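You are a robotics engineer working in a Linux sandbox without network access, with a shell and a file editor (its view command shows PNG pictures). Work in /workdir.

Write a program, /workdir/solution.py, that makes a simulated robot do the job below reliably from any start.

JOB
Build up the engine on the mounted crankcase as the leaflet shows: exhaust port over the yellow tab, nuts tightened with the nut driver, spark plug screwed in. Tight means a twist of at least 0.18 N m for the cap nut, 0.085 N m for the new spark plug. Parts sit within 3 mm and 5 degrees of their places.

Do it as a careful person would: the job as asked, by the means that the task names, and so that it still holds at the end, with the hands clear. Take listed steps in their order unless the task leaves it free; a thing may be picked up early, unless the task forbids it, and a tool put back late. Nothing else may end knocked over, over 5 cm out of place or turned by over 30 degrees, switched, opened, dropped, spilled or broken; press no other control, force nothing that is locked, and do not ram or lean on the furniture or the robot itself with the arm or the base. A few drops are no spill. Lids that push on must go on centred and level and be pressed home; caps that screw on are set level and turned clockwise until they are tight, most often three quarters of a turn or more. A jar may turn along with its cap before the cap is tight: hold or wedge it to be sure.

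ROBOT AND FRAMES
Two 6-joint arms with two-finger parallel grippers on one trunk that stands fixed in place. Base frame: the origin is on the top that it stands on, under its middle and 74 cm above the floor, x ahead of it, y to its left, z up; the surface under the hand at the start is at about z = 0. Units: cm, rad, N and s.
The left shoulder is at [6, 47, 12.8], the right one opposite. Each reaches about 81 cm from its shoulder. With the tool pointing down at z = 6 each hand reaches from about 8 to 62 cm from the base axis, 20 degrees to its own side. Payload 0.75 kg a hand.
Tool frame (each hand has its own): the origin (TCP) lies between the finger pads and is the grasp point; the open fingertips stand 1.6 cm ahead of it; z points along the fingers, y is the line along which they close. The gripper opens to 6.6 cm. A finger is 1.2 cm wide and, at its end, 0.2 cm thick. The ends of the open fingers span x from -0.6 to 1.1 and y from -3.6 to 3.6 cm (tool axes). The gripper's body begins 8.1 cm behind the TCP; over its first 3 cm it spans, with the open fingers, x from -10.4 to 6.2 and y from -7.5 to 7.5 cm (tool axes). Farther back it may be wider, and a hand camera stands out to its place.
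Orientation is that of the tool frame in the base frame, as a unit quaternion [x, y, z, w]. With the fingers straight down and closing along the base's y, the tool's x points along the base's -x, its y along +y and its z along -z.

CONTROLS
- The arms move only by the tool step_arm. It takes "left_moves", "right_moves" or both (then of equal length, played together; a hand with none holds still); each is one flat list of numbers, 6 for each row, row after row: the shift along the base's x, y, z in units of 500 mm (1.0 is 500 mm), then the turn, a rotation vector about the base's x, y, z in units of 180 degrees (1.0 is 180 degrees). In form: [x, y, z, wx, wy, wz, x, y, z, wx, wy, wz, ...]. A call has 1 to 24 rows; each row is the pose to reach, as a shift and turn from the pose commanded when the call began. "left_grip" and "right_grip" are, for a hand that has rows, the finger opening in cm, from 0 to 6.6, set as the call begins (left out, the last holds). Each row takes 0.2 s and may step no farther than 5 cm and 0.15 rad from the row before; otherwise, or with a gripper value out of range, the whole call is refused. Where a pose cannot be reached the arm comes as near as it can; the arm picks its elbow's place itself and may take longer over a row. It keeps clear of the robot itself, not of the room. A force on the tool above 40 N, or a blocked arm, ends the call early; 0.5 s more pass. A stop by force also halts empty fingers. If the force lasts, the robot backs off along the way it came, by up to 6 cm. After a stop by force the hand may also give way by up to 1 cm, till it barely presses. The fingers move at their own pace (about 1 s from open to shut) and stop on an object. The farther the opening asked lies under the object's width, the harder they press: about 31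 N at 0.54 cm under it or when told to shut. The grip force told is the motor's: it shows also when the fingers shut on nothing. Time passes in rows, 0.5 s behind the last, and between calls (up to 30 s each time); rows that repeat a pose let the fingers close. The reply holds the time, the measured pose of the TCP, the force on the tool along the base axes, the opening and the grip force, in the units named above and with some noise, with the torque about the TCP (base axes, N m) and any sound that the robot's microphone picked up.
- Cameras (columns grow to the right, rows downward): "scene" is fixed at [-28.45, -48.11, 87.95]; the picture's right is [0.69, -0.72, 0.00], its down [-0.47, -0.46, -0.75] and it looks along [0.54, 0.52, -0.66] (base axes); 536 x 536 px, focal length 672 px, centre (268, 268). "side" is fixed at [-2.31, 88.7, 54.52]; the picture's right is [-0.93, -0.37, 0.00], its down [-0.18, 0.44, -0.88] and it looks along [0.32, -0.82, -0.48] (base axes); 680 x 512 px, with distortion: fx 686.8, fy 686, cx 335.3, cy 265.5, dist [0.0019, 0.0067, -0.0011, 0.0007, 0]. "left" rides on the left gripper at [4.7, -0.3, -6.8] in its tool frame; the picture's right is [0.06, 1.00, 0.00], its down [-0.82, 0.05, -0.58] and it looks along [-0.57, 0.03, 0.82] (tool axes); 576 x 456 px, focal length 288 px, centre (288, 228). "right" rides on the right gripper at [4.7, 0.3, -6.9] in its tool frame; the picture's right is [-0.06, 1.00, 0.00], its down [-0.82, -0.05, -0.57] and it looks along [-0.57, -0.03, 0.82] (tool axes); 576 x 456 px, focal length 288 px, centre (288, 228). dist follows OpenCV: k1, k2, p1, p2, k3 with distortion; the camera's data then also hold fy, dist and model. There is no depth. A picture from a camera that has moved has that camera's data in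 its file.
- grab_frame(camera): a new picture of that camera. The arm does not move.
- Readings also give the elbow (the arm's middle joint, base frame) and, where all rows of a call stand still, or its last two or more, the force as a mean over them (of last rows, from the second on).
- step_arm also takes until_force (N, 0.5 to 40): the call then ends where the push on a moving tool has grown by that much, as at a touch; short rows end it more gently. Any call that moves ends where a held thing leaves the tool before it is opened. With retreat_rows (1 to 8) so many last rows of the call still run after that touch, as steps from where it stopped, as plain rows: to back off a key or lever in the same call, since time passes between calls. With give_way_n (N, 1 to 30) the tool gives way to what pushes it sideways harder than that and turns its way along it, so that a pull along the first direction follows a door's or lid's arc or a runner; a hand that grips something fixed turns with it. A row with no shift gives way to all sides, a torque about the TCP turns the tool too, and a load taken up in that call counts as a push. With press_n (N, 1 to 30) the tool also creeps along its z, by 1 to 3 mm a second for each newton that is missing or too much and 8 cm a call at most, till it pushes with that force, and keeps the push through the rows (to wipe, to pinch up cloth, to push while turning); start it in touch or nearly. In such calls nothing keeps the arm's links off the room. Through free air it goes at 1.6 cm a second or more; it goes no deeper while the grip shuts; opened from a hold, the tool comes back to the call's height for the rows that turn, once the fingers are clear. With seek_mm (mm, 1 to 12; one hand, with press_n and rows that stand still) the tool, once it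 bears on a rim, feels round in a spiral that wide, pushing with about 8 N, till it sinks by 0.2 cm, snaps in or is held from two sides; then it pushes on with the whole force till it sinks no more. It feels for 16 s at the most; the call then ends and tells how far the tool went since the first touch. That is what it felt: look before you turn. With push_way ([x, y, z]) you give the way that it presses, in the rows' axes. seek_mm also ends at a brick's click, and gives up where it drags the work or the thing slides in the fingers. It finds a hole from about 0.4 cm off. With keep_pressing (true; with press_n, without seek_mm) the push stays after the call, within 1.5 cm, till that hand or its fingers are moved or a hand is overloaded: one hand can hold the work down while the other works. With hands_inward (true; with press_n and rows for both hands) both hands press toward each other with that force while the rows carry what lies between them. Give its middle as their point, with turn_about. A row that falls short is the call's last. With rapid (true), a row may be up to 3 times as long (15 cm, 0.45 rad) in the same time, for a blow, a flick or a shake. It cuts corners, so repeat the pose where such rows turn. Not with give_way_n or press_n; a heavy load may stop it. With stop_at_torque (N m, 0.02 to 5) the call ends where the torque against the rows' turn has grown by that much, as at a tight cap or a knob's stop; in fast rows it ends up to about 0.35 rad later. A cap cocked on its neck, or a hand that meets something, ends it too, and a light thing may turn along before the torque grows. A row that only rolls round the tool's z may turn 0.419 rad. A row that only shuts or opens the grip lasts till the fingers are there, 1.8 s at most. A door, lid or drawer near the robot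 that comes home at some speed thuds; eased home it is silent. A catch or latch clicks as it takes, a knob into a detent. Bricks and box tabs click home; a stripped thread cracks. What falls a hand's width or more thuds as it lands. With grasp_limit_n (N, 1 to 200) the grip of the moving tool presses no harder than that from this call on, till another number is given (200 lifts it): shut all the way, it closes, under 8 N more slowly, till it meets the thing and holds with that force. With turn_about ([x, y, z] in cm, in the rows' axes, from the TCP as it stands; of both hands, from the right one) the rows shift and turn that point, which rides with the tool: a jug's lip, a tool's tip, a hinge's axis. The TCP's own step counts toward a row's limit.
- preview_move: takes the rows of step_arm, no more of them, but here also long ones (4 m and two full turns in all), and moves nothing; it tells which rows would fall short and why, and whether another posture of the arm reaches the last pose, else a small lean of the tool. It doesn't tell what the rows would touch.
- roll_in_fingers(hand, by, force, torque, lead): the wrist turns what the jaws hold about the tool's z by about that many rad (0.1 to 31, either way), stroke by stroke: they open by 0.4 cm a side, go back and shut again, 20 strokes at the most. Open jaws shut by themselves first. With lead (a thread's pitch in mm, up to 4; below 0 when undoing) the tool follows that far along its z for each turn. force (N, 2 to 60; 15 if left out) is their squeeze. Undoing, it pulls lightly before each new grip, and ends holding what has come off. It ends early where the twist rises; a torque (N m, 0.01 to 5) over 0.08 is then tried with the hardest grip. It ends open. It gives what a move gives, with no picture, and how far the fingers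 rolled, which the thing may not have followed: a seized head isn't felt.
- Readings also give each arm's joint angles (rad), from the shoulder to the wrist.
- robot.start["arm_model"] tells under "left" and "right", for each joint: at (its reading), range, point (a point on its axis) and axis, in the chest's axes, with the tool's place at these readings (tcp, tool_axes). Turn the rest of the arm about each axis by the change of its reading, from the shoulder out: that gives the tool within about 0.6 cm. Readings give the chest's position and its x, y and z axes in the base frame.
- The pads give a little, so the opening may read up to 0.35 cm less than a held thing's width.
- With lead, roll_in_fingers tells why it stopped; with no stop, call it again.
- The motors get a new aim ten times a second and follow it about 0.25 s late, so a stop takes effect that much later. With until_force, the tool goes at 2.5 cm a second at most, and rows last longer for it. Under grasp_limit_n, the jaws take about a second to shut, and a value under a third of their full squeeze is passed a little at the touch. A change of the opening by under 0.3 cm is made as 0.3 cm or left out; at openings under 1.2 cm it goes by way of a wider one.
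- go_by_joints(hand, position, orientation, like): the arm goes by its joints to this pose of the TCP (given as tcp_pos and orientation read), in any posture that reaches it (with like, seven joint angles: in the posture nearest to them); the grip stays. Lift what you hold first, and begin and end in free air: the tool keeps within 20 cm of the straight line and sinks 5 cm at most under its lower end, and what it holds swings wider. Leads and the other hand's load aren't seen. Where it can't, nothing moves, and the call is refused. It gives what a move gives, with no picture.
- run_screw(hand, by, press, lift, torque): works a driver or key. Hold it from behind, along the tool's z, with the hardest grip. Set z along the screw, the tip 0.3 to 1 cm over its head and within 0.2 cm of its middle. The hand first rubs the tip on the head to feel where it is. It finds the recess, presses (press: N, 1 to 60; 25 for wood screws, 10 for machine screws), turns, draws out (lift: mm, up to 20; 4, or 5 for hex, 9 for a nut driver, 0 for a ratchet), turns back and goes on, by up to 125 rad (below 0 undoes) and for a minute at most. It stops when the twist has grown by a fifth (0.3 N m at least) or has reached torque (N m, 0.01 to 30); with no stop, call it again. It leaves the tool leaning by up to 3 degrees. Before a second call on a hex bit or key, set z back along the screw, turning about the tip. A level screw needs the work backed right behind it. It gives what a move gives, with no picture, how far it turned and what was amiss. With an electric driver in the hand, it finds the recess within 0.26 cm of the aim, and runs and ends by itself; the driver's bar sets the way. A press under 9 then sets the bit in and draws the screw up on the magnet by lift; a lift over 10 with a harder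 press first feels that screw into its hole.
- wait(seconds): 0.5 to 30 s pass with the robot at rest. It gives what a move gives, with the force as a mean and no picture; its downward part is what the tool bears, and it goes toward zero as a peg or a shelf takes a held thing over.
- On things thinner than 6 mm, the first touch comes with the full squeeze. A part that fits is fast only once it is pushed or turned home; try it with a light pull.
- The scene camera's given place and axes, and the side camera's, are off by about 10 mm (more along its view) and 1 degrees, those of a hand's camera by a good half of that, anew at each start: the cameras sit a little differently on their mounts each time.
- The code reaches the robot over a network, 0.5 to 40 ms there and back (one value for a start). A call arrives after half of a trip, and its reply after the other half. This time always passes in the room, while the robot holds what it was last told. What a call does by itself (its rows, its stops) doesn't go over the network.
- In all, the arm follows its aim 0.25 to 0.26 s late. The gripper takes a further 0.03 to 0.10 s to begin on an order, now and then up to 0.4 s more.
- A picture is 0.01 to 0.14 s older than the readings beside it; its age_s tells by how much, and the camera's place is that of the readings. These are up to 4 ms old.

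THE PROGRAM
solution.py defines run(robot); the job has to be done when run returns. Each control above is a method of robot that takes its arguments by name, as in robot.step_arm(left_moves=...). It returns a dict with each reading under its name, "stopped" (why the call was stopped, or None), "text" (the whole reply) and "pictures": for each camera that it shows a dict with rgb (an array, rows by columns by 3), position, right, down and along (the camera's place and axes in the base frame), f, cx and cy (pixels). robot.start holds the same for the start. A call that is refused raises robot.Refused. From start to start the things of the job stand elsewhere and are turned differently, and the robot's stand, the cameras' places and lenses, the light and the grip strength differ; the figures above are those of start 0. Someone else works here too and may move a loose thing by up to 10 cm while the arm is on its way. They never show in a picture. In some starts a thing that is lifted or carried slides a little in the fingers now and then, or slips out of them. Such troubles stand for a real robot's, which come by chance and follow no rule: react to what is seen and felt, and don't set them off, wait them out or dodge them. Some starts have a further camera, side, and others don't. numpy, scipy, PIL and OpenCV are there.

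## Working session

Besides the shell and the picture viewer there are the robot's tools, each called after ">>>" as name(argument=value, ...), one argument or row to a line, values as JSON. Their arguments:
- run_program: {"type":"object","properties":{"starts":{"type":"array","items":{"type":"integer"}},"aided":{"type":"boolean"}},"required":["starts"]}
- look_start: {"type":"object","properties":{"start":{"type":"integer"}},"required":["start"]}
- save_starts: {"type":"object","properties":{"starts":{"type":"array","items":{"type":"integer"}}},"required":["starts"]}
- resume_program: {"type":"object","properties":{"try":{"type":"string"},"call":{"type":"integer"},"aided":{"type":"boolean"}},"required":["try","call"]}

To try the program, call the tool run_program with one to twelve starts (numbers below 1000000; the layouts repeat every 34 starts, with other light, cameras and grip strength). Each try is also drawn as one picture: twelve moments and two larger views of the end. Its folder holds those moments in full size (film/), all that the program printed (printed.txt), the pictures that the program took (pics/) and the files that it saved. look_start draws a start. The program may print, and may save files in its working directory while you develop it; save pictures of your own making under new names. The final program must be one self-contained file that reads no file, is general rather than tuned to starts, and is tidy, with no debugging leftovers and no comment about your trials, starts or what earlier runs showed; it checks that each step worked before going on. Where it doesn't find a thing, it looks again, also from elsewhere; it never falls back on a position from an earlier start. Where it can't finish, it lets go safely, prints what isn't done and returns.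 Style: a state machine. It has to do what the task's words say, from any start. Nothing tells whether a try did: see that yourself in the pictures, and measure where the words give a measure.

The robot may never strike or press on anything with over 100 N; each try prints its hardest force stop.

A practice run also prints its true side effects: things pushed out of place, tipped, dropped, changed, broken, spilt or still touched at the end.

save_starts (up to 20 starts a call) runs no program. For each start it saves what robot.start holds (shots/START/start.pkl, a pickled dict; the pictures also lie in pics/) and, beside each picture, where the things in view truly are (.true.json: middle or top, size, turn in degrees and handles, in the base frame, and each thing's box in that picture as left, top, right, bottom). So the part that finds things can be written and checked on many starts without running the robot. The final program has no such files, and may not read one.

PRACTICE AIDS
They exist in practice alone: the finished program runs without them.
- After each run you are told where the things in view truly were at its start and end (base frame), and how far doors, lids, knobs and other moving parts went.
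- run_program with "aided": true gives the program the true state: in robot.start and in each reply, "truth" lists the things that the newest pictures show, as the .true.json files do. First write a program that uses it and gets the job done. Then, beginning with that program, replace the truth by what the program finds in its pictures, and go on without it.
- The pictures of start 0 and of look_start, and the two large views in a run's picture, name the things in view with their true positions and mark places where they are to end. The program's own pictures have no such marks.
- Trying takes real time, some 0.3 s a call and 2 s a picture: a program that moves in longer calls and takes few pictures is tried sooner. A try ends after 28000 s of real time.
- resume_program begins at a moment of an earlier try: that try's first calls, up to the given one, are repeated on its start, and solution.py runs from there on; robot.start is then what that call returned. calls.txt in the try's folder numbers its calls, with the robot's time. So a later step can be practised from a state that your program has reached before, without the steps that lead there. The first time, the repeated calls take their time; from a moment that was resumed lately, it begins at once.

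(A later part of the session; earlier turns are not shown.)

```bash
cd /workdir; cat src/j_plan.py src/k_cell.py
```

```text
# ----------------------------------------------------------------------------- choosing a hand and a grasp

Plan = collections.namedtuple("Plan", "cost arm grasp seat")
HOVER, LEAST_LIFT = 2.0, 1.0


class Place:
    """Where a thing is to go: poses on a base, which it enters from above over a depth, some with a twist.

    entry is the method of the hands that gets the thing in.
    """

    def __init__(self, base, poses, depth=0.0, entry=None, twist=0.0):
        self.base, self.poses, self.depth, self.entry, self.twist = base, poses, depth, entry, twist

    def seats(self):
        return [(self.base.pose if self.base else Pose()) @ pose for pose in self.poses]


def seats_round(point, count):
    return [upright(point, k * 2 * np.pi / count) for k in range(count)]


class Planner:
    """Weighs the ways to take a thing and to put it down among the other things.

    tried are hand poses used before; reserve is the room kept for a grasp that turns out otherwise than planned.
    """

    def __init__(self, scene, arms, thing, tried, reserve):
        self.arms, self.thing, self.tried, self.reserve, self.known = arms, thing, tried, reserve, {}
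        self.touch = 0.1 if thing in scene.gaskets else 0.0
        self.things, self.room = Room(scene.bulk(thing)), Room(scene.bulk(thing) + [box(200, 200, -9, 0)])

    def effort(self, arm, poses, width, touch=0.0, risk=0.2):
        """How awkward some poses of the hand are. The fingers may touch by so much, and at a high cost risk more."""
        cost = max(strain(arm, pose) for pose in poses)
        if cost < np.inf and np.all(abs(np.diff([arm.joints_for(pose) for pose in poses], axis=0)) < 1.2):
            fingers, body = np.min([self.room.gaps(arm, pose, width) for pose in poses], 0)
            spare = min(fingers + touch - 0.02, (body - 0.5) / 2)
            if spare > -risk:
                return cost + max(0, 1 - fingers / 0.35) + 2 * max(0, 1 - body / 2.5) + FORCED * (spare < 0)
        return np.inf

    def way_out(self, arm, tool, pose):
        """Poses of the empty hand on its way up from the thing."""
        rise = max(pose(self.thing.points)[:, 2].max() - tool(TIP)[2], 0)
        return [over(arm, tool, height) for height in (1, rise / 2 + 1, rise + HOVER)]

    def taking(self, arm, grasp, pose, lift):
        tool = pose @ grasp.tool
        if tool.R[2, 2] > -0.45 or not arm.reaches(tool):
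            return np.inf
        poses = [tool.raised(lift), tool] + self.way_out(arm, tool, pose)
        repeats = sum(norm(change[:3]) < 1.5 and norm(change[3:]) < 20 * DEG for change in map(tool.to, self.tried))
        return grasp.cost + 3 * (1 + tool.R[2, 2]) + 1.5 * repeats + self.effort(arm, poses, self.thing.opening(grasp), self.touch)

    def putting(self, arm, grasp, place, seat):
        """The cost of setting the thing on a seat with a grasp."""
        tool = seat @ grasp.tool
        if tool.R[2, 2] > -0.1 or abs(tool.R[2, 1]) > 0.3:
            return np.inf
        key = (arm.side, *np.round(np.r_[tool.p, tool.R.ravel()], 2))
            poses = [tool.raised(place.depth + HOVER), tool.raised(place.depth), tool]
            poses += [about(seat.p, -share * place.twist) @ tool for share in (0.5, 1) if place.twist]
            self.known[key] = np.inf
            if all(arm.reaches(pose, -LEEWAY) for pose in poses):
                leave = (0.15 - self.reserve, 0.0) if place.twist else (0.15, 0.2)
                effort = self.effort(arm, poses + self.way_out(arm, poses[-1], seat), self.thing.opening(grasp), *leave)
                blind = max(0, -tool.R[2, 0] - 0.2)
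                self.known[key] = effort + 2 * (1 + tool.R[2, 2]) + 2 * blind

    def best_seat(self, arm, grasp, place):
        return min(((self.putting(arm, grasp, place, seat), seat) for seat in place.seats()), key=lambda item: item[0])

    def transfer(self, pose, place, lift, good=0.0, limit=FORCED):
        """The best plan for one hand to take the thing from a pose to a place, or None. The search ends at a good cost."""
        options = [(grasp.cost + 3 * (1 + (pose.R @ grasp.tool.R)[2, 2]), grasp) for grasp in self.thing.grasps()]
        best = Plan(limit, None, None, None)
        for (least, grasp), arm in itertools.product(sorted(options, key=lambda item: item[0]), self.arms):
            if max(least, good) < best.cost and any((seat.R @ grasp.tool.R)[2, 2] < -0.1 for seat in place.seats()):
                cost = self.taking(arm, grasp, pose, lift)
                if cost < best.cost:
                    more, seat = self.best_seat(arm, grasp, place)
                    best = min(best, Plan(cost + more, arm, grasp, seat), key=lambda plan: plan.cost)
        return best if best.arm else None

    def free_places(self, near, rests):
        """Clear places on the table, for each of the ways to rest, with a seat for each heading."""
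        spots = np.array([(x, y, 0.0) for x in range(12, 48, 3) for y in range(-36, 37, 3)])
        spots = spots[(self.things.distance(spots) > self.thing.radius + 4.5) & (norm(spots - near * (1, 1, 0)) > 3)]
        for spot in sorted(spots, key=lambda spot: norm(spot - near) + abs(spot[1]) / 2)[:21:10]:
            for rest in rests:
                centred = Pose(-rest(self.thing.centre) * (1, 1, 0)) @ rest
                yield [seat @ centred for seat in seats_round(spot, 8)]

    def stop_at(self, seats):
        """A place on the table with these seats, and with those that look the same."""
        return Place(None, [seat @ spin for seat in seats for spin in seats_round(0 * Z, self.thing.turns)])

    def relay(self, pose, place, lift):
        """A plan that takes the thing to a spot on the table, if possible one from which it can go on to the place."""
        first = None
        for seats in self.free_places(pose.p, self.thing.rests):
            plan = self.transfer(pose, self.stop_at(seats), lift, 3.0)
            first = first or plan
            if plan:
                onward = [(plan.cost, seat) for seat in seats for plan in [self.transfer(seat, place, HOVER, 3.0)] if plan]
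                for _, seat in sorted(onward, key=lambda item: item[0]):
                    plan = self.transfer(pose, self.stop_at([seat]), lift)
                    if plan:
                        return plan
        return first

    def strokes(self, pose):
        """The hand and the grasp that turn the thing farthest where it stands: (arm, first tool pose, angle, grasp)."""
        height, depths, widths = self.thing.grip[:3]
        best = (-np.inf,)
        for arm, pitch in itertools.product(self.arms, (0, -15, -30, -45, -60)):
            grasp = Grasp(hand_at(height * Z, 0, pitch * DEG) @ Pose(depths[0] * Z), widths[0], 0)
            run, last = [], None
            for yaw in np.arange(720, 0, -10) * DEG:
                tool = upright(pose.p, yaw) @ grasp.tool
                q = arm.joints_for(tool)
                if not arm.reaches(tool, 0.07) or self.effort(arm, [tool], self.thing.opening(grasp)) >= FORCED:
                    run = []
                    continue
                run, last = (run if run and abs(q - last).max() < 0.6 else []) + [tool], q
                merit = (len(run) - 1) * 10 + pitch
                if merit > best[0]:
                    best = (merit, arm, run[0], (len(run) - 1) * 10 * DEG, grasp)
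        return best[1:]


# ----------------------------------------------------------------------------- moving about and looking

# Poses of the left hand that together show its half of the table: x, y, z, yaw, pitch and lean.
SURVEY = [(37, 44, 30, 90, -5, 0), (29, 17, 30, 80, 25, 0), (17, 22, 30, 40, 25, 0), (28, 33, 30, -30, -5, -15),
          (30, 36, 30, -90, 25, 15), (16, 13, 30, 160, -5, 0), (38, 16, 30, 180, 25, 15), (35, 25, 30, 180, 25, 0)]
ANY_PITCH, ANY_TURN = (15, 0, 28, -12, -25), (0, 20, -20, 45, -45, 90, -90, 135, -135, 180)


class Hold:
    """A thing in a hand: its pose in the tool's frame, and the tool's axes that were level and upright when it was taken."""

    def __init__(self, arm, thing):
        self.arm, self.thing, self.width, self.origin = arm, thing, arm.width, thing.pose
        self.pose = arm.tool.inv() @ thing.pose
        self.pose.p[1] -= self.pose(thing.centre)[1]
        up = unit(arm.tool.R[2] * (1, 0, 1))
        self.axes, self.pads = np.c_[np.cross(Y, up), Y, up], self.pose(thing.grip.height * Z)

    @property
    def grasp(self):
        return Grasp(self.pose.inv(), self.width, 0)

    @property
    def where(self):
        return self.arm.tool @ self.pose

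    def tool_for(self, seat, height):
        """The hand's pose that has the thing at a height over a seat."""
        return seat.raised(height) @ self.pose.inv()

    def guesses(self, lost):
        """Poses that the thing may have slid or swung to in the fingers; if it is lost, it may have slid all the way."""
        thing, pose, (along, _, up) = self.thing, self.pose, self.axes.T
        guesses = [pose.moved(shift * along) for shift in (0.2, -0.2)] + [pose @ upright(0 * Z, SIXTH / 2)] * (thing.turns == 6)
        if not thing.small:
            room = 2 * thing.centre[2] - pose.local(self.pads)[2]
            guesses += [pose.moved(-drop * up) for drop in np.arange(-1.2, room if lost else min(room, 1.3), 0.3)]
        angles = np.outer(np.arange(8, 41 if thing.small else 65, 8), (DEG, -DEG)).ravel()
        return guesses + [Pose(self.pads, turn(angle * Y)) @ Pose(-self.pads) @ pose for angle in angles]

    def measure(self, view, enough):
        """Fits the thing's pose to a view of this hand's camera. Unless enough of its outline is found, it may have slid far."""
        thing, before = self.thing, self.pose

        def fit_from(guess, reaches=(6, 4, 2.5, 2) if thing.small else (16, 12, 8, 6, 4, 2.5, 2)):
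            return fit_outline([view], thing.shape, view.tool @ guess, thing.grip.play, reaches, view.tool.R @ self.axes)

        for _ in range(3):
            near = max(fit_from(self.pose, (4, 2.5, 2)), fit_from(self.pose), key=lambda fit: fit.merit)
            guesses = self.guesses(near.share < 0.45) if thing.small or near.share < enough else []
            far = max(map(fit_from, guesses), key=lambda fit: fit.merit, default=near)
            best = far if far.merit > (1.15 if thing.small else 1.06) * near.merit else near
            if best.share > 0.3:
                self.pose = view.tool.inv() @ best.pose
            if best is near or thing.small or not 0.3 < best.share < 0.6:
                break
        trace("in hand", before.to(self.pose)[:3], before.to(self.pose)[3:] / DEG, best.share, best.count, self.arm.width)
        return best


class Lookout:
    """Moves the hands among the things, and finds the things with the hands' cameras."""

    def __init__(self, robot):
        self.arms = [Arm(robot, "left"), Arm(robot, "right")]
        self.scene, self.hold = Scene(), None
        self.views, self.finger_views = [], []
        self.engine_error = {}

    def other(self, arm):
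        return self.arms[arm.side == "left"]

    def park(self, arm):
        goal = Pose((30, -50 * arm.sign, 32), pointing_down(0))
        if norm(arm.tool.p - goal.p) > 5:
            self.travel(arm, goal)

    def travel(self, arm, goal, grip=None):
        """Takes a hand, with what it holds, to a pose on a clear way."""
        if goal.p[1] * arm.sign > -32:
            self.park(self.other(arm))
        carried = [self.hold.thing] if self.hold else []
        load = self.hold.pose(self.hold.thing.points) if self.hold and self.hold.arm is arm else None
        room = Room(self.scene.bulk(*carried) + arm_boxes(self.other(arm)))
        for margin in (2.5, 1.8, 1.2, 0.8, 0.5):
            way = route(arm, room, goal, max(arm.width, grip or 0), load, margin)
            if way:
                trace("   route", margin, len(way)) if margin < 2.5 else None
                for q in way:
                    arm.swing(arm.tool_at(q), grip, margin / 2.5)
                return
        raise Trouble("the %s arm has no clear way" % arm.side)

    def sweep(self, shift=0.0):
        """Views of the whole table from high above, by one hand after the other."""
        views = []
        for arm in self.arms:
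            self.park(arm)
        for arm in self.arms:
            mirror = -arm.sign
            for k, (x, y, z, yaw, pitch, lean) in enumerate(SURVEY):
                tilt = pointing_down(mirror * (yaw + 4 * shift) * DEG, pitch * DEG, mirror * lean * DEG)
                arm.swing(Pose((x, mirror * (y + shift), z), tilt), OPEN)
                views.append(arm.look())
                if k == 0 and len(self.finger_views) < 2:
                    arm.set_grip(2.0)
                    self.finger_views.append(arm.look())
                    arm.set_grip(OPEN)
            arm.swing(Pose((30, 50 * mirror, 32), pointing_down(0)))
        return views

    def viewpoint(self, arm, point, yaw, distance, pitches=ANY_PITCH, turns=ANY_TURN):
        """A clear pose from which the arm's camera sees the point, with the hand as near to the yaw as may be."""
        room = Room(self.scene.bulk())
        for farther, aside, pitch in itertools.product((0, 4, 9), turns, pitches):
            R, eye = pointing_down(yaw + aside * DEG, pitch * DEG), arm.camera_on_tool()
            tool = Pose(point - R @ eye((distance + farther) * unit(vec(0, -0.3, 1))), R)
            sight = np.linspace(point, tool(eye.p), 24)
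            inside = room.distance(sight) < 0
            if strain(arm, tool) < 0.5 and room.clearance(arm, tool, OPEN) > 1.5 and not inside[np.argmin(inside):].any():
                return tool
        return None

    def look_at(self, point, distance, asides=(0,), yaw=None, **options):
        """Views of a point by the nearer hand, turned aside from a yaw or from the way that it reaches out."""
        for arm in sorted(self.arms, key=lambda arm: norm(arm.shoulder - point)):
            ahead, views = np.arctan2(*(point - arm.shoulder)[1::-1]) if yaw is None else yaw, []
            for aside in asides:
                tool = self.viewpoint(arm, point, ahead + aside * DEG, distance, **options)
                if tool is not None:
                    self.travel(arm, tool, OPEN)
                    views.append(arm.look())
            if views:
                return views
        return []

    def survey(self):
        """Calibrates the arms and finds the things."""
        for arm in self.arms:
            arm.anchor()
        self.views += self.sweep(len(self.views) / 8)
        calibrate(self.arms, self.views, self.finger_views)
        self.scene.find_all(self.views)

    def measure_crankcase(self):
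        """Takes close views of the studs from all round, and notes how each arm is off there."""
        crankcase, close = self.scene.crankcase, []
        point = crankcase.pose((0, 0, 14.5))
        for arm in self.arms:
            outward = np.arctan2(*(point - arm.shoulder)[1::-1])
            for aside, pitches in ((0, (-10, -25)), (60, (10, -10, -25)), (120, (25, 35)), (-60, (-10, -25)), (-120, (25, 35))):
                tool = self.viewpoint(arm, point, outward + aside * DEG, 15, pitches, np.sign(aside) * vec(0, -15, -30))
                if tool is not None:
                    self.travel(arm, tool, OPEN)
                    close.append(arm.look())
        calibrate(self.arms, self.views + close, self.finger_views)
        fit = fit_outline(close, crankcase.shape, crankcase.pose, vec(1, 1, 0.1, 0.002, 0.002, 0.1), (10, 8, 6, 4, 3, 2))
        trace("crank", fit.pose.p, fit.pose.yaw / DEG, fit.share, len(close))
        if fit.share < 0.35:
            raise Trouble("the studs are not to be seen")
        crankcase.pose = fit.pose
        for arm in self.arms:
            own = [view for view in close if view.arm is arm] or close
            seen = fit_outline(own, crankcase.shape, fit.pose, vec(0.2, 0.2, 0.2, 0.003, 0.003, 0.02), (3, 2, 2)).pose
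            self.engine_error[arm.side] = seen @ fit.pose.inv()
            trace("crank", arm.side, fit.pose.to(seen)[:3])

    def confirm(self, thing, views, shift=0.3, rise=0.05, tilt=0.01, least=None):
        """Refits a thing near its known pose. Returns whether the views show it there."""
        guesses = [thing.pose] + [thing.pose.moved(0.7 * shift * way) for way in (X, Y, -X, -Y)]
        reaches = (5, 3, 2) if thing.small else (10, 7, 4, 2.5, 2)
        fit = max((fit_outline(views, thing.shape, guess, vec(shift, shift, rise, tilt, tilt, 0.1), reaches) for guess in guesses),
                  key=lambda fit: fit.merit)
        tint = self.scene.tint(thing, fit.pose, views)
        trace("confirm", thing.name, fit.share, fit.count, "tint", tint, thing.pose.to(fit.pose)[:3], thing.pose.to(fit.pose)[3:] / DEG)
        if fit.share < (least or thing.least) or fit.count < 15 or (thing in self.scene.gaskets and tint < 0.35):
            return False
        thing.pose = fit.pose
        return True

    def inspect(self, thing, disturbed):
        """Looks closely at where a thing should be, and measures how it lies. Returns whether it is there."""
        point = thing.pose(thing.centre)
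        if not thing.small:
            views = self.look_at(point, 11 + thing.radius, (0, 90) if disturbed else (0,),
                                 pitches=(-25, -15, -35) if thing is self.scene.driver else ANY_PITCH)
            if views and disturbed:
                thing.pose = self.scene.leaning(thing, views)
            return bool(views) and self.confirm(thing, views, 0.6, 0.1) and (thing is not self.scene.barrel or self.find_port(views))
        if any(norm((point - place)[:2]) < 0.5 for place in self.scene.dismissed):
            return False
        views = self.look_at(point, 12, (0, 90))
        if not views or point[2] > DECK:
            return bool(views) and self.confirm(thing, views, 0.2, 0.3)
        fit = self.scene.locate(thing, Chart(views, point[:2] - thing.radius - 1.2, point[:2] + thing.radius + 1.2, 0.05), 2)
        if fit is None or fit.trust < 0.3:
            return False
        for nut in self.scene.nuts:
            if nut.pose is not None and norm(nut.pose(nut.centre) - fit.pose(thing.centre)) < 1:
                nut.pose = None
        thing.pose = fit.pose
        return thing is self.scene.plug or self.tell_ends(thing, views)

    def find_port(self, views):
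        """Finds the side of the barrel that has the exhaust port, by seeing it there or by not seeing it elsewhere."""
        barrel, unseen = self.scene.barrel, []
        for pose in [barrel.pose @ spin for spin in seats_round(0 * Z, 4)]:
            if self.scene.port_shows(pose, views) is None:
                views = views + self.look_at(pose((-4.3, 0, 3.2)), 14, yaw=pose.yaw, pitches=(-15, -5, -25), turns=(0, 20, -20, 40, -40))
            shows = self.scene.port_shows(pose, views)
            if shows:
                barrel.pose = pose
                return True
            unseen += [pose] * (shows is None)
        barrel.pose = unseen[0] if unseen else barrel.pose
        return bool(unseen)

    def tell_ends(self, nut, views):
        """Finds out at which end a cap nut is open."""
        axis = nut.pose.R[:, 2]
        if abs(axis[2]) < 0.7:
            for way in (axis, -axis):
                views = views + self.look_at(nut.pose(nut.centre), 12, yaw=np.arctan2(way[1], way[0]),
                                             pitches=(-20, -10, -30), turns=(0, 20, -20, 35, -35))
        nut.pose = right_way_round(nut, views)
        return self.confirm(nut, views, 0.15)

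    def search(self, thing):
        """Looks for a thing round its last place, then all over the table."""
        for near in ([] if thing.pose is None else [thing.pose(thing.centre) * (1, 1, 0)]) + [None]:
            if near is None:
                chart = Chart(self.sweep(3.0), *TABLE, 0.14)
            else:
                chart = Chart(self.look_at(near, 24, (0, 100, -100)), near[:2] - 15, near[:2] + 15, 0.12)
            for pose in self.scene.candidates(thing, chart) if chart.views else []:
                thing.pose = pose
                if self.inspect(thing, disturbed=True):
                    return
                self.scene.dismissed.append(pose(thing.centre))
            thing.pose = None
        self.scene.dismissed = []
        raise Trouble("the %s is nowhere to be seen" % thing.name)
```

```bash
cd /workdir; cat src/l_hands.py
```

```text
# ----------------------------------------------------------------------------- handling things

STUD_END = Shape(turned((0.345, NUT_SEAT - STUD_TOP), (0.335, 0)), gap=0.08)
SIXTH, MOST_TURNS, WRIST_FRICTION, TOUCH = np.pi / 3, 9, 0.1, 0.35


class Strokes:
    """A hand at the plug, or at the driver that stands on a nut. Angles count clockwise from where strokes begin."""

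    def __init__(self, arm, first, span, grasp, thing):
        self.arm, self.first, self.span, self.grasp = arm, first, span, grasp
        self.opening, self.origin = thing.opening(grasp), first @ grasp.tool.inv()
        self.pace = 0.4 if first.R[2, 2] < -0.99 else 0.22

    def hand(self, angle):
        return about(self.origin.p, -angle) @ self.first

    def angle_of(self, pose):
        return wrap(self.origin.yaw - pose.yaw - self.span / 2) + self.span / 2

    @property
    def held(self):
        return self.arm.tool @ self.grasp.tool.inv()

    @property
    def angle(self):
        return self.angle_of(self.held)

    def turn_to(self, angle, pace, **options):
        return self.arm.twist(self.hand(self.angle), self.origin.p, angle - self.angle, pace, **options)

    def go_to(self, angle):
        """Opens the fingers and takes them round the thing."""
        if self.turn_to(angle, self.pace, grip=self.opening, wait=2):
            raise Trouble("the %s hand was stopped between two strokes" % self.arm.side)

    def stroke(self, torque):
        """Turns the thing with a light grip. Returns whether the torque has ended the stroke."""
        stopped = self.turn_to(self.span, self.pace, grip=0, wait=3, grasp_limit_n=12, stop_at_torque=torque)
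        trace("stroke", self.angle / DEG, self.hand(self.angle).to(self.arm.tool)[:3], self.arm.width, self.arm.torque, self.arm.force)
        if abs(self.arm.width - self.grasp.width) > 0.5:
            raise Trouble("the fingers lost what they were turning")
        return bool(stopped)

    def tighten(self, torque):
        """Grips anew and hard, and turns by small steps. Returns whether the torque has been reached."""
        arm, begin = self.arm, self.angle
        begin -= SIXTH * (begin > max(self.span - 30 * DEG, SIXTH))
        arm.set_grip(self.opening)
        arm.anchor()
        self.turn_to(begin, 0.14)
        arm.lower(self.hand(begin), TIP, 0.08)
        arm.set_grip(0, 200)
        for angle in begin + np.arange(2, 31, 2) * DEG:
            if arm.follow([arm.joints_for(self.hand(angle))], rest=1):
                raise Trouble("the %s hand was stopped as it tightened" % arm.side)
            trace("tighten", (angle - begin) / DEG, "lag", (angle - self.angle) / DEG, "M", arm.torque, arm.width, arm.force)
            if arm.torque > torque:
                arm.glide(self.hand(self.angle - 1.5 * DEG))
                return True
        return False


class Hands(Lookout):
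    """Takes things, puts them in their places, and screws them home."""

    def __init__(self, robot):
        super().__init__(robot)
        self.around, self.tried = None, []

    def planner(self, thing):
        return Planner(self.scene, self.arms, thing, self.tried, 0.0 if self.hold else 0.13)

    # taking and letting go

    def hover_over(self, arm, thing, tool, opening):
        """Brings the open hand over a thing, and measures the thing from there."""
        self.travel(arm, over(arm, tool, self.scene.rise_over(thing, tool) + HOVER), opening)
        if not self.confirm(thing, [arm.look()], tilt=0.02, least=0.3 if thing.small and thing.pose.p[2] < DECK else None):
            raise Trouble("the %s is not where it was" % thing.name)

    def reach_round(self, arm, thing, tool, opening):
        """Lowers the open fingers round a thing."""
        self.around = arm, thing, opening
        rise = self.scene.rise_over(thing, tool)
        heights = [rise + HOVER, rise + 0.5] + [rise / 2] * int(1.4 < rise < 5) + [0]
        for start, end in zip(heights, heights[1:]):
            *via, pose = shaft(arm, tool, start, end)
            arm.lower(pose, TIP, thing.grip.slack / 6 if end else 0.12, via)

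    def let_go(self):
        """Opens the fingers that are round a thing, and raises them."""
        (arm, thing, opening), self.around, self.hold = self.around, None, None
        tool = arm.tool
        arm.set_grip(opening, 200)
        rise = self.scene.rise_over(thing, tool) + HOVER
        if rise > 0:
            *via, pose = shaft(arm, tool, 0, rise, 0.8)
            arm.lift(pose, 1.2, via)

    def take(self, thing, arm, grasp):
        """Grips a thing and lifts it. Returns False if it is a nut that holds on its stud."""
        self.tried.append(thing.pose @ grasp.tool)
        self.hover_over(arm, thing, thing.pose @ grasp.tool, thing.opening(grasp))
        tool = thing.pose @ grasp.tool
        self.reach_round(arm, thing, tool, thing.opening(grasp))
        if thing in self.scene.gaskets and grasp.tool(TIP)[2] > -0.3:
            arm.feel_down(tool.raised(-TOUCH))
        arm.set_grip(0, thing.grip.squeeze)
        trace("gripped", arm.width, grasp.width, arm.tool.to(tool)[:3], arm.force)
        if thing.small and arm.width < 0.3:
            self.scene.dismissed.append(thing.pose(thing.centre))
        if not thing.grip.widths[0] - 0.4 < arm.width < grasp.width + 0.15:
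            raise Trouble("the fingers did not close on the %s as they should" % thing.name)
        self.hold = Hold(arm, thing)
        if thing in self.scene.nuts and thing.pose.p[2] > NUT_SEAT and self.resists_pull():
            self.let_go()
            return False
        self.lift_out(LEAST_LIFT)
        return True

    def lift_out(self, least=0.0):
        """Lifts the held thing straight up till it is free."""
        hold = self.hold
        for attempt in range(4):
            height = max(self.scene.lift_for(hold.thing, hold.where), 0 if attempt else least)
            if attempt and height < 0.7:
                return
            if height > 0.2:
                hold.arm.lift(hold.arm.tool.raised(height), 0.7)
            self.check_hold()

    def still_holds(self):
        return self.hold is not None and self.hold.arm.width > self.hold.thing.grip.widths[0] - 0.45

    def check_hold(self, hidden=None):
        """Measures how the held thing lies in the fingers, leaving out hidden points. Returns the view, with that thing masked."""
        hold, thing = self.hold, self.hold.thing
        if not self.still_holds():
            raise Trouble("the %s slipped out of the fingers" % thing.name)
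        view = hold.arm.look()
        if hidden is not None:
            view.paint(view.free, hidden, 0)
        hold.measure(view, 0.8 if hidden is None else 0.35)
        view.paint(view.free, (view.tool @ hold.pose)(thing.points), 0)
        return view

    # putting

    def put(self, place):
        """Carries the held thing to a place, sets it in and lets go. Returns the arm."""
        hold, arm, thing = self.hold, self.hold.arm, self.hold.thing
        for attempt in range(4):
            planned, view = self.carry(place)
            seat = self.sight(place, planned, view)
            for height in (1.0, 0.45):
                self.poise(seat, place.depth + height, 0.05 if place.depth else 0.2)
            if place.entry(self, place, seat, attempt) if place.entry else self.slide_home(place, seat):
                thing.pose = upright(planned.p, hold.where.yaw) if place.entry and thing.turns == 6 else planned
                trace("released", seat.to(hold.where)[:3])
                self.let_go()
                return arm
            arm.lift(hold.tool_for(seat, place.depth + HOVER), 0.5)
        raise Trouble("the %s does not go into its place" % thing.name)

    def carry(self, place):
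        """Brings the held thing over a seat of the place. Returns that seat, and a view from there."""
        hold, planner, height = self.hold, self.planner(self.hold.thing), place.depth + HOVER
        for _ in range(3):
            cost, seat = planner.best_seat(hold.arm, hold.grasp, place)
            if cost == np.inf:
                break
            trace("carry", cost)
            self.travel(hold.arm, hold.tool_for(seat, height))
            view = self.check_hold()
            if planner.putting(hold.arm, hold.grasp, place, seat) < cost + 2 and norm(seat.raised(height).to(hold.where)[:3]) < 1.5:
                return seat, view
        raise Trouble("the %s can't be put in its place as it is held" % hold.thing.name)

    def sight(self, place, seat, view):
        """Where a seat is for the hand that took the view."""
        scene = self.scene
        if place.base is None:
            return seat
        if place.base is scene.stand:
            before = scene.stand.pose
            if not self.confirm(scene.stand, [view], 0.5):
                self.travel(view.arm, over(view.arm, view.arm.tool, 9))
                scene.follow_supports(Chart([view, self.check_hold()], before.p[:2] - 15, before.p[:2] + 15, 0.12))
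                raise Trouble("the driver's stand is not where it was")
            return scene.stand.pose @ before.inv() @ seat
        error = self.engine_error[view.arm.side]
        if seat.p[2] > NUT_SEAT - 0.3:
            fit = fit_outline([view], scene.head.shape, error @ scene.head.pose, vec(0.15, 0.15, 0.1, 0.003, 0.003, 0.02))
            trace("head", (error @ scene.head.pose).to(fit.pose)[:3], (error @ scene.head.pose).to(fit.pose)[5] / DEG, fit.share, fit.count)
            if fit.share > 0.35 and fit.count > 40:
                error = fit.pose @ scene.head.pose.inv()
        seat = error @ seat
        if self.hold.thing in scene.nuts:
            end = upright(seat.p + (STUD_TOP - place.poses[0].p[2]) * Z)
            fit = fit_outline([view], STUD_END, end, vec(0.06, 0.06, 0.01, 0, 0, 0), (3, 2, 2))
            trace("stud", end.to(fit.pose)[:3], fit.share, fit.count)
            seat = seat.moved(end.to(fit.pose)[:3] * (fit.share > 0.5))
        if place.base in scene.nuts:
            fit = fit_outline([view], place.base.shape, seat, vec(0.1, 0.1, 0.03, 0, 0, 0.05), (4, 3, 2, 2))
            trace("nut", seat.to(fit.pose)[:3], seat.to(fit.pose)[5] / DEG, fit.share, fit.count)
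            seat = seat.moved(seat.to(fit.pose)[:3] * (1, 1, 0) * (fit.share > 0.4))
        return seat

    def poise(self, seat, height, within=0.05):
        """Brings the held thing down to a height over its seat, and centres it."""
        self.hold.arm.lower(self.hold.tool_for(seat, height), self.hold.pose.p, within)

    def probe(self, seat, height, step=0.3, **options):
        """Pushes the held thing down toward a height over its seat. Returns by how much it stays higher."""
        hold = self.hold
        hold.arm.feel_down(hold.tool_for(seat, height), step, **options)
        trace("probe", seat.to(hold.where)[:3], "asked", height, hold.arm.force)
        return hold.where.p[2] - seat.p[2] - height

    def slip_on(self, place, seat, attempt):
        """Sets the held thing on the studs, or into a wide hole; after two misses the hand feels round for the way in."""
        hold = self.hold
        if self.probe(seat, place.depth - 0.65) > 0.4 and attempt > 1:
            hold.arm.press(7, seek_mm=4)
            seat = seat.moved(seat.to(hold.where)[:3] * (1, 1, 0))
        if not hold.thing.small:
            self.check_hold()
        return hold.where.p[2] < seat.p[2] + place.depth - 0.3 and self.slide_home(place, seat, firmly=not hold.thing.small)

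    def start_thread(self, place, seat, attempt):
        """Presses a nut lightly on its stud and turns it till it catches."""
        arm = self.hold.arm
        tool = self.hold.tool_for(seat, self.probe(seat, -0.1) - 0.48)
        if arm.glide(tool, 0.3) or arm.twist(tool, seat.p, place.twist, 0.1, rest=1):
            arm.anchor()
        trace("entered", seat.to(self.hold.where)[:3], arm.force)
        return self.resists_pull()

    def resists_pull(self):
        """Tries with a light pull whether a thread has caught."""
        arm, low = self.hold.arm, self.hold.arm.tool
        for height, force in ((0.4, 13), (0.8, 11)):
            stopped = arm.glide(low.raised(height), 0.4, rest=1)
            trace("pulled", height, arm.tool.p[2] - low.p[2], arm.force, arm.width)
            if stopped or arm.force[2] < -force:
                break
            if arm.tool.p[2] - low.p[2] > 0.25:
                return False
        arm.anchor()
        return True

    def rub_in(self, seat, height, radius, twist):
        """Presses the held driver on a rim and rubs it round in a spiral, twisting to and fro, so that it drops in."""
        hold, path = self.hold, []
        self.probe(seat, height)
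        for share in np.arange(1, 21) / 20:
            aside = radius * (0.25 + 0.75 * share) * min(1, (1 - share) / 0.15) * turn(4.4 * np.pi * share * Z) @ X
            path.append(hold.arm.joints_for(hold.tool_for(seat.moved(aside, twist * np.sin(8 * np.pi * share) * Z), height)))
        if hold.arm.follow(path, rest=1, rapid=True):
            hold.arm.anchor()

    def engage(self, place, seat, attempt):
        """Works the driver's socket over a nut."""
        self.rub_in(seat, 0.77, 0.22 + 0.06 * attempt, (9 + 6 * attempt) * DEG)
        return self.probe(seat, 0.3) < 0.55 and self.probe(seat, 0.0) < 0.6 and self.stands_in(seat)

    def drop_in(self, place, seat, attempt):
        """Works the driver into the hole of its stand. Its tip is least well known along the pads, so later tries aim aside."""
        along = unit(np.cross(self.hold.arm.tool.R[:, 1], Z))
        if attempt:
            seat = seat.moved((0.25, -0.25, 0.5)[attempt - 1] * along)
            self.poise(seat, place.depth + 0.45)
        self.rub_in(seat, place.depth - 0.2, 0.4, 9 * DEG)
        hole = seat(np.r_[ring(1.2, -0.2), ring(1.2, place.depth)])
        return self.probe(seat, place.depth - 0.7) < 0.35 and self.slide_home(place, seat) and self.stands_in(seat, hole)

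    def stands_in(self, seat, hidden=None):
        """Looks whether the held driver has really got down to its seat, and has not turned in the fingers."""
        self.check_hold(hidden)
        miss = seat.to(self.hold.where)
        trace("stands in", miss[:3], miss[3:] / DEG)
        return norm(miss[:2]) < 0.6 and miss[2] < 0.4 and self.hold.where.tilt < 7 * DEG

    def slide_home(self, place, seat, firmly=False):
        """Guides the held thing down to its seat, if firmly then with a push where it sticks. Returns whether it got there."""
        hold, thin = self.hold, self.hold.thing in self.scene.gaskets
        last = max(seat.p[2] - hold.tool_for(seat, 0)(finger_points(0))[:, 2].min(), 0) if thin else -0.15
        for height in [*np.arange(place.depth - 1.8, last + 0.5, -1.3), last]:
            short = self.probe(seat, height, 0.5)
            if short > 0.3:
                short = self.probe(seat, height, 0.5, insist=True)
            if short > 0.45 and firmly:
                hold.arm.press(8, seek_mm=3)
                short = hold.where.p[2] - seat.p[2] - height
            if short > 0.5:
                return False
            hold.arm.settle(hold.tool_for(seat, height), hold.pose.p, 0.1 if thin else 0.25, tries=2)
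        return True

    # screwing

    def screw(self, thing, seat, torque):
        """Turns the plug, or the driver that stands on a nut, down to its seat and tight. Returns the arm."""
        arm, first, span, grasp = self.planner(thing).strokes(seat)
        strokes = Strokes(arm, Pose(self.engine_error[arm.side](seat.p) - seat.p) @ first, span, grasp, thing)
        rise = self.scene.rise_over(thing, first) + HOVER
        gate = min(np.linspace(0, span, 13), key=lambda angle: 0.1 * angle + max(
            strain(arm, pose) + 3 * pose.R[2, 2] for pose in shaft(arm, strokes.hand(angle), 0, rise, 2.5)))
        self.hover_over(arm, thing, strokes.hand(gate), strokes.opening)
        trace("standing", (thing.pose.p - strokes.origin.p), thing.pose.tilt / DEG, arm.side, span / DEG, np.arccos(-first.R[2, 2]) / DEG)
        self.reach_round(arm, thing, strokes.hand(gate), strokes.opening)
        flats, turned_by = strokes.angle_of(thing.pose), 0.0
        while turned_by < MOST_TURNS * 2 * np.pi:
            begin = wrap(flats - 26 * DEG, SIXTH) + 26 * DEG
            strokes.go_to(begin)
            tight = strokes.stroke(0.6 * torque) and strokes.tighten(1.25 * torque + WRIST_FRICTION)
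            flats, turned_by = strokes.angle, turned_by + strokes.angle - begin
            if tight:
                trace("tight after", turned_by / DEG)
                thing.pose = upright(seat.p, strokes.held.yaw)
                strokes.go_to(gate)
                self.let_go()
                return arm
        raise Trouble("the %s does not get tight" % thing.name)
```

```bash
cd /workdir; cat src/m_job.py; cat dev/fake.py; cat dev/z5.py; cat dev/rv.py; cat dev/lg.sh dev/ed.py
```

```text
# ----------------------------------------------------------------------------- the job

# A step puts a thing in a place. With a torque it is then screwed down, by so much travel, till it is that tight.
Step = collections.namedtuple("Step", "words thing place torque travel", defaults=(0.0, 0.0))
NUT_TORQUE, NUT_START = 0.18, STUD_TOP - 0.2
PLUG_TORQUE, PLUG_START, PLUG_TRAVEL = 0.085, 0.7, 0.5
TRIES = 7


def leaflet_steps(scene):
    steps = []
    for part, height, count in ((scene.gaskets[0], DECK, 4), (scene.barrel, BARREL_SEAT, 1),
                                (scene.gaskets[1], HEAD_SEAT - GASKET, 4), (scene.head, HEAD_SEAT, 4)):
        place = Place(scene.crankcase, seats_round(height * Z, count), STUD_TOP - height, Hands.slip_on)
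        steps.append(Step("fit the " + part.name, part, place))
    for nut, stud in zip(scene.nuts, STUDS):
        place = Place(scene.crankcase, seats_round(np.r_[stud, NUT_START], 24), 0.25, Hands.start_thread, 45 * DEG)
        steps.append(Step("start " + nut.name, nut, place))
    for nut in scene.nuts:
        place = Place(nut, seats_round(0 * Z, 6), NUT, Hands.engage)
        steps.append(Step("tighten " + nut.name, scene.driver, place, NUT_TORQUE, NUT_START - NUT_SEAT))
    place = Place(scene.stand, seats_round(STAND_FLOOR * Z, 6), STAND_TOP - STAND_FLOOR, Hands.drop_in)
    steps.append(Step("put the driver back", scene.driver, place))
    place = Place(scene.head, seats_round((HEAD - PLUG_START) * Z, 24), PLUG_START, Hands.slip_on)
    return steps + [Step("screw in the spark plug", scene.plug, place, PLUG_TORQUE, PLUG_TRAVEL)]


class Job:
    """The state machine: each state is a method that returns the next state."""

    def __init__(self, robot):
        self.hands, self.refused = Hands(robot), robot.Refused
        self.scene = self.hands.scene
        self.steps, self.left_out = leaflet_steps(self.scene), []
        self.target, self.failures, self.tested = None, 0, False

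    @property
    def step(self):
        return self.steps[0]

    def run(self, state):
        while state:
            trace("==", state.__name__, self.steps and self.step.words)
            try:
                state = state()
            except (Trouble, self.refused) as trouble:
                print("Trouble: %s." % trouble)
                trace("TROUBLE", trouble)
                self.failures += 1
                state = self.recover if self.failures < TRIES + 3 else self.report

    def survey(self):
        self.hands.survey()
        self.hands.measure_crankcase()
        return self.find

    def find(self):
        thing = self.step.thing
        return self.decide if thing.pose is not None and self.hands.inspect(thing, self.failures > 0) else self.search

    def search(self):
        self.hands.search(self.step.thing)
        return self.decide

    def decide(self):
        """The thing has just been seen: is it in its place, and has its thread been tested?"""
        thing, place = self.step.thing, self.step.place
        seat = min(place.seats(), key=lambda seat: norm(seat.to(thing.pose)[3:]))
        miss, square = seat.to(thing.pose), thing.turns == 4
        trace("off seat", miss[:3], miss[3:] / DEG)
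        if norm(miss[:2]) > 0.6 or not -0.6 - self.step.travel < miss[2] < (0.45 if square else 0.65) \
                or thing.pose.tilt > 7 * DEG or (square and abs(miss[5]) > 8 * DEG):
            return self.take
        if (self.step.torque or place.twist) and not self.tested:
            return self.screw if self.step.torque else self.take
        thing.pose = upright(seat.p - self.step.travel * Z, seat.yaw if square else thing.pose.yaw)
        if place.base in self.scene.nuts:
            place.base.pose = thing.pose
        return self.advance

    def advance(self):
        done = self.steps.pop(0)
        print("Done: %s." % done.words)
        self.failures, self.tested, self.hands.tried, self.scene.dismissed = 0, False, [], []
        if not self.steps:
            return self.finish
        return self.decide if self.step.thing is done.thing else self.find

    def take(self):
        thing, place = self.step.thing, self.step.place
        planner, lift = self.hands.planner(thing), max(self.scene.lift_for(thing, thing.pose), LEAST_LIFT)
        plan, self.target = planner.transfer(thing.pose, place, lift), place
        if plan is None:
            self.failures += 1
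            plan = planner.relay(thing.pose, place, lift) if self.failures < TRIES else None
            self.target = Place(None, [plan.seat]) if plan else place
            plan = plan or planner.transfer(thing.pose, place, lift, limit=2 * FORCED)
        if plan is None:
            raise Trouble("no hand can take the %s as it lies" % thing.name)
        trace("plan", plan.arm.side, plan.cost, plan.grasp.width, plan.grasp.cost, "tilts", *(np.arccos(-(p @ plan.grasp.tool).R[2, 2]) / DEG for p in (thing.pose, plan.seat)), self.target is place)
        if self.hands.take(thing, plan.arm, plan.grasp):
            return self.put
        self.tested = True
        return self.check(plan.arm)

    def put(self):
        arm = self.hands.put(self.target)
        self.tested = self.target.twist > 0
        if self.failures >= TRIES and self.target is not self.step.place:
            return self.give_up
        return self.check(arm) if self.target is self.step.place else self.find

    def check(self, arm):
        """A look by the hand that has just let go. The barrel needs more, since its port doesn't show from above."""
        thing = self.step.thing
        seen = thing is not self.scene.barrel and self.hands.confirm(thing, [arm.look()], 0.2, 0.3, 0.03)
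        return self.decide if seen else self.find

    def screw(self):
        step = self.step
        arm = self.hands.screw(step.thing, step.place.seats()[0].raised(-step.travel), step.torque)
        self.tested = True
        return self.check(arm)

    def recover(self):
        """Gets the hands into a known state, and chooses how to go on."""
        hands, hold = self.hands, self.hands.hold
        for arm in hands.arms:
            arm.anchor()
        if hands.still_holds():
            hands.lift_out()
            fits = hands.planner(hold.thing).best_seat(hold.arm, hold.grasp, self.target)[0] < np.inf
            return self.put if fits and self.failures < TRIES and self.failures % 2 else self.set_down
        if hold:
            near = min([hold.origin, *self.target.seats()], key=lambda pose: norm(pose.to(hold.where)))
            hold.thing.pose = near if norm(near.to(hold.where)[:2]) < 1.5 else upright(hold.where.p * (1, 1, 0), hold.where.yaw)
        if hands.around:
            hands.let_go()
        if self.failures >= TRIES or not self.steps:
            return self.give_up
        return self.find if hands.engine_error else self.survey

    def set_down(self):
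        """Puts the held thing down: a large one where it lay, else on the table, if need be as it hangs in the fingers."""
        hold, thing = self.hands.hold, self.hands.hold.thing
        planner, hanging = self.hands.planner(thing), Pose(R=pointing_down(0)) @ hold.pose
        hanging = hanging.raised(0.3 - min(hanging(thing.points)[:, 2].min(), -TIP_Z))
        choices = itertools.chain([] if thing.small or self.scene.rim(thing, hold.origin) else [[hold.origin]],
                                  *(planner.free_places(hold.where.p, rests) for rests in (thing.rests, [hanging])))
        for place in map(planner.stop_at, choices):
            if planner.best_seat(hold.arm, hold.grasp, place)[0] < np.inf:
                self.target = place
                return self.put
        raise Trouble("there is no place to set down the %s" % thing.name)

    def give_up(self):
        """Only a driver that won't go back into its stand does not end the job."""
        if not self.steps or self.step.place.base is not self.scene.stand:
            return self.finish
        self.left_out.append(self.steps.pop(0))
        self.failures = 0
        return self.find

    def finish(self):
        for arm in self.hands.arms:
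            self.hands.park(arm)
        return self.report

    def report(self):
        words = [step.words for step in self.left_out + self.steps]
        print("Not done: %s." % "; ".join(words) if words else "The engine is built.")


def run(robot):
    job = Job(robot)
    job.run(job.survey)
"""kinematic mock of the robot, to shake out the code paths"""
from v3 import *
import os
class Refused(Exception): pass
PS=Scene.port_shows
class Fake:
    Refused=Refused
    def __init__(s,arms):
        s.A={a.side:a for a in arms}; s.t=0; s.n=0; s.w={'left':6.6,'right':6.6}; s.job=None; s.strokes=0; s.M=0
        s.aim={k:Pose((30,47*(1 if k=='left' else -1),32),pointing_down(0)) for k in s.A}; s.q={k:a.ideal_joints(s.aim[k]) for k,a in s.A.items()}; s.start=s.reply(); s.start['pictures']={k:s.pic(k) for k in s.A}; s.low=99
    def pic(s,k):
        c=s.A[k].ideal_pose(s.q[k])@s.A[k].mount
        return dict(rgb=np.zeros((456,576,3),np.uint8),position=c.p,right=c.R[:,0],down=c.R[:,1],along=c.R[:,2])
    def reply(s,stop=None):
        o=dict(stopped=stop,text='',time=s.t)
        for k,a in s.A.items():
            q=s.q[k]; o.update({k+'_joint angles':np.insert(q,2,0),k+'_tcp_pos':a.ideal_pose(q).p,k+'_width':s.w[k],k+'_moment':[0,0,s.M],k+'_wrist_force':[0,0,0]})
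        return o
    def goto(s,k,aim):
        a=s.A[k]; want=a.ideal_joints(aim); lo,hi=a.lag_band(s.q[k]); s.q[k]=np.clip(s.q[k],want-hi,want-lo); s.aim[k]=aim
        if np.any(want<JOINT_LOW-.12) or np.any(want>JOINT_HIGH+.12) or norm(a.ideal_pose(want).p-aim.p)>.05: print('   out of reach',k,want,s.job.steps and s.job.step.words)
    def grab_frame(s,camera): s.t+=.3; return dict(pictures={camera:s.pic(camera)})
    def go_by_joints(s,hand,position,orientation,like): s.goto(hand,Pose(position,Rotation.from_quat(orientation).as_matrix())); s.t+=1; return s.reply()
    def step_arm(s,**a):
        k='left' if 'left_moves' in a else 'right'; rows=np.reshape(a[k+'_moves'],(-1,6))*vec(50,50,50,np.pi,np.pi,np.pi); base=last=s.aim[k]; m=3 if a.get('rapid') else 1; s.n+=1
        assert 1<=len(rows)<=24
        if k+'_grip' in a: s.w[k]=a[k+'_grip'] or s.want-.05; s.M=0 if a[k+'_grip'] else s.M
        if a.get('grasp_limit_n')==200 and a.get(k+'_grip')==0: s.M=.5
        for i,r in enumerate(rows):
            p=base.moved(r[:3],r[3:]); d=last.to(p); last=p; s.t+=.2
            if norm(d[:3])>5*m or norm(d[3:])>.15*m: raise Refused('row too long')
            if norm(s.A[k].ideal_joints(p)-s.A[k].ideal_joints(s.aim[k]))>.7: print('   jump',s.job.steps and s.job.step.words,s.A[k].ideal_joints(p),s.A[k].ideal_joints(s.aim[k]))
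            s.goto(k,p)
            if 'stop_at_torque' in a and i>3 and s.turn(d[5]): return s.reply('torque')
        s.t+=.5; return s.reply()
    def turn(s,a):
        s.strokes-=a
        if s.strokes>36: s.strokes=0; return True
def go(run,verbose=False):
    sc,arms=build_scene(run)
    for a in arms: a.friction=FRICTION_LAG.copy(); a.bias=np.zeros(3)
    rob=Fake(arms); job=rob.job=Job(rob); H=job.hands
    for a,b in zip(H.arms,arms): a.calibration=b.calibration; a.mount=b.mount
    for a,b in zip(job.scene.things,sc.things): a.pose=b.pose
    H.engine_error={'left':Pose(),'right':Pose()}
    op=Thing.opening
    def opening(s,g): rob.want=g.width; return op(s,g)
    Thing.opening=opening
    tk=Hands.take
    def take(s,th,arm,g): rob.want=g.width; return tk(s,th,arm,g)
    saved=(E.fit_outline,Scene.locate,Scene.tint,E.right_way_round,Hands.resists_pull)
    E.fit_outline=lambda v,s,p,*a:Fit(p,.8,100); Scene.locate=lambda s,th,c,n=3:Fit(th.pose,.8,100); Scene.tint=lambda *a:1; E.right_way_round=lambda n,v:n.pose; Hands.resists_pull=lambda s:True
    def port(s,pose,views):
        spots = np.array([(-3.3, y, z) for y in (-0.9, -0.3, 0.3, 0.9) for z in (2.3, 2.7)])
        r=PS(s,pose,views); print('   port on engine' if pose.p[2]>5 else '   port on table',r is not None,len(views)); return None if r is None else True
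    Scene.port_shows=port
    L=[]; E.trace=(lambda *a:print('%.0f'%rob.t,*a)) if verbose else (lambda *a:L.append(a))
    E.print=lambda *a:print('  ',*a) if not a[0].startswith('Done') else None
    if os.environ.get('X'): __import__(os.environ['X']).install(E,job)
    t0=time.time(); job.run(job.find); print(run,'sim %.0f calls %d cpu %.0f'%(rob.t,rob.n,time.time()-t0),flush=True)
    E.fit_outline,Scene.locate,Scene.tint,E.right_way_round,Hands.resists_pull=saved; Thing.opening=op
if __name__=='__main__':
    for run in RUNS[int(sys.argv[1]):int(sys.argv[2])]: go(run,len(sys.argv)>3)
from rv import *
# where was the tip really, in the failed tries at the stand?
for run,ns in (('024_start159',(741,753,766,784,801,843,859)),('024_start167',(605,617,633,645,661,703,720))):
    job=snap(run,12); sc=job.scene; ims=[]
    for n in ns:
        v=view(job,run,n,2.55); best=None
        for k in range(0,60,10):
            for dz in (-.4,0,.4):
                f=fit_outline([v],sc.driver.shape,upright(sc.stand.pose.p+(6+dz)*Z,k*DEG),vec(.4,.4,.4,.05,.05,.1),(12,8,6,4,2.5,2))
                if best is None or f.merit>best.merit: best=f
        along=unit(np.cross(v.tool.R[:,1],Z)); d=best.pose.p-sc.stand.pose.p
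        print(run,n,best.share,'along %.2f across %.2f z %.2f'%(d@along,d@v.tool.R[:,1],d[2]),'tilt',best.pose.tilt/DEG, 'along is',v.tool.local(v.tool.p+along))
        c=v.project(best.pose((0,0,2))); half=45; s=300/2/half; M=np.array([[s,0,s*(half-c[0])],[0,s,s*(half-c[1])]])
        im=cv2.warpAffine(v.rgb[...,::-1],M,(300,300),flags=cv2.INTER_CUBIC); raw=im.copy()
        pts,nn,off,con=match_outline(v,sc.driver.shape,best.pose,2)
        for p in v.project(pts)@M[:,:2].T+M[:,2]: cv2.circle(im,tuple(int(x) for x in np.round(p*8)),8,(0,0,255),-1,cv2.LINE_AA,3)
        ims.append(np.vstack([raw,im]))
    cv2.imwrite('/workdir/view/%s.png'%run[-3:],np.hstack(ims[:6]))
cv2.imwrite('/workdir/view/a.png',np.vstack([cv2.imread('/workdir/view/159.png'),cv2.imread('/workdir/view/167.png')]))
"""views and jobs of finished runs, under the current code"""
import sys,pickle,types,time,json,glob,re,os
sys.path[:0]=['/workdir','/workdir/dev']
import numpy as np, cv2, build
from mont import mont
np.set_printoptions(suppress=True,linewidth=220,precision=2)
E=types.ModuleType('eng'); sys.modules['eng']=E; open('/workdir/dev/eng.py','w').write(build.source()); exec(compile(build.source(),'/workdir/dev/eng.py','exec'),E.__dict__); E.trace=lambda *a:None
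globals().update({k:v for k,v in E.__dict__.items() if not k.startswith('__')})
class U(pickle.Unpickler):
    def find_class(s,m,n):
        if m=='eng' and n in('Grip','Step','Grasp','Plan'): return type('G',(tuple,),{'__new__':lambda c,*a:tuple.__new__(c,a)})
        if m=='eng' and not hasattr(E,n): return type('B',(),{})
        return super().find_class(m,n)
def snap(run,k):
    job,n,state=U(open(f'/workdir/runs/{run}/snap_{k}.pkl','rb')).load()
    old=job.scene; fresh=E.Scene()
    for a,b in zip(old.things,fresh.things): b.pose=a.pose
    job.scene=job.hands.scene=fresh; job.n=n
    return job
def grabs(run): return [int(l.split()[0]) for l in open(f'/workdir/runs/{run}/calls.txt') if 'grab_frame' in l]
def pic(run,n):
    f=sorted((f for f in glob.glob(f'/workdir/runs/{run}/pics/*.png') if '/000_' not in f),key=lambda f:int(f.split('/')[-1].split('_')[0]))[grabs(run).index(n)]; side=f.split('_')[-1][:-4]
    p=json.load(open(f[:-4]+'.json')); p['rgb']=cv2.imread(f)[...,::-1]; return side,p
def view(job,run,n,width=6.6):
    side,p=pic(run,n); arm=job.hands.arms[side=='right']; arm.width=width
    return E.View(arm,p)
def log(run):
    for l in open(f'/workdir/runs/{run}/log.txt'):
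        m=re.match(r'\[(\d+) (\d+)s\] (.*)',l)
        if m: yield int(m[1]),m[3]
def nums(s): return [float(x) for x in re.findall(r'-?\d+\.?\d*(?:e-?\d+)?',s)]
def draw(view,shape,pose,size=300,half=None,reach=2,dots=True):
    pts,n,off,con=match_outline(view,shape,pose,reach)
    uv=view.project(pts); c=(uv.min(0)+uv.max(0))/2 if len(uv) else view.project(pose.p)
    half=half or ((uv.max(0)-uv.min(0)).max()*.6 if len(uv) else 50); scale=size/2/half
    M=np.array([[scale,0,scale*(half-c[0])],[0,scale,scale*(half-c[1])]])
    im=cv2.warpAffine(view.rgb[...,::-1],M,(size,size),flags=cv2.INTER_CUBIC)
    for p,o,k in zip(uv@M[:,:2].T+M[:,2],off,con):
        if dots: cv2.circle(im,tuple(int(x) for x in np.round(p*8)),8,(0,255,0) if abs(o)<1.2 and k>10 else (0,0,255),-1,cv2.LINE_AA,3)
    return im
def moves(run):
    f=open(f'/workdir/runs/{run}/moves.pkl','rb'); out=[]
    while True:
        try: out.append(pickle.load(f))
        except EOFError: return out
#!/bin/bash
# lg.sh RUN START FROM TO
awk -v a=$3 -v b=$4 '{n=substr($1,2)+0; if(n>=a&&n<=b) print}' /workdir/runs/$1_start$2/log.txt | grep -v "${5:- miss \| back \[}" | cut -c1-${W:-180}
def sub(path,a,b):
    path='/workdir/src/'+path
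    s=open(path).read(); assert s.count(a)==1,(path,s.count(a),a); open(path,'w').write(s.replace(a,b))
```

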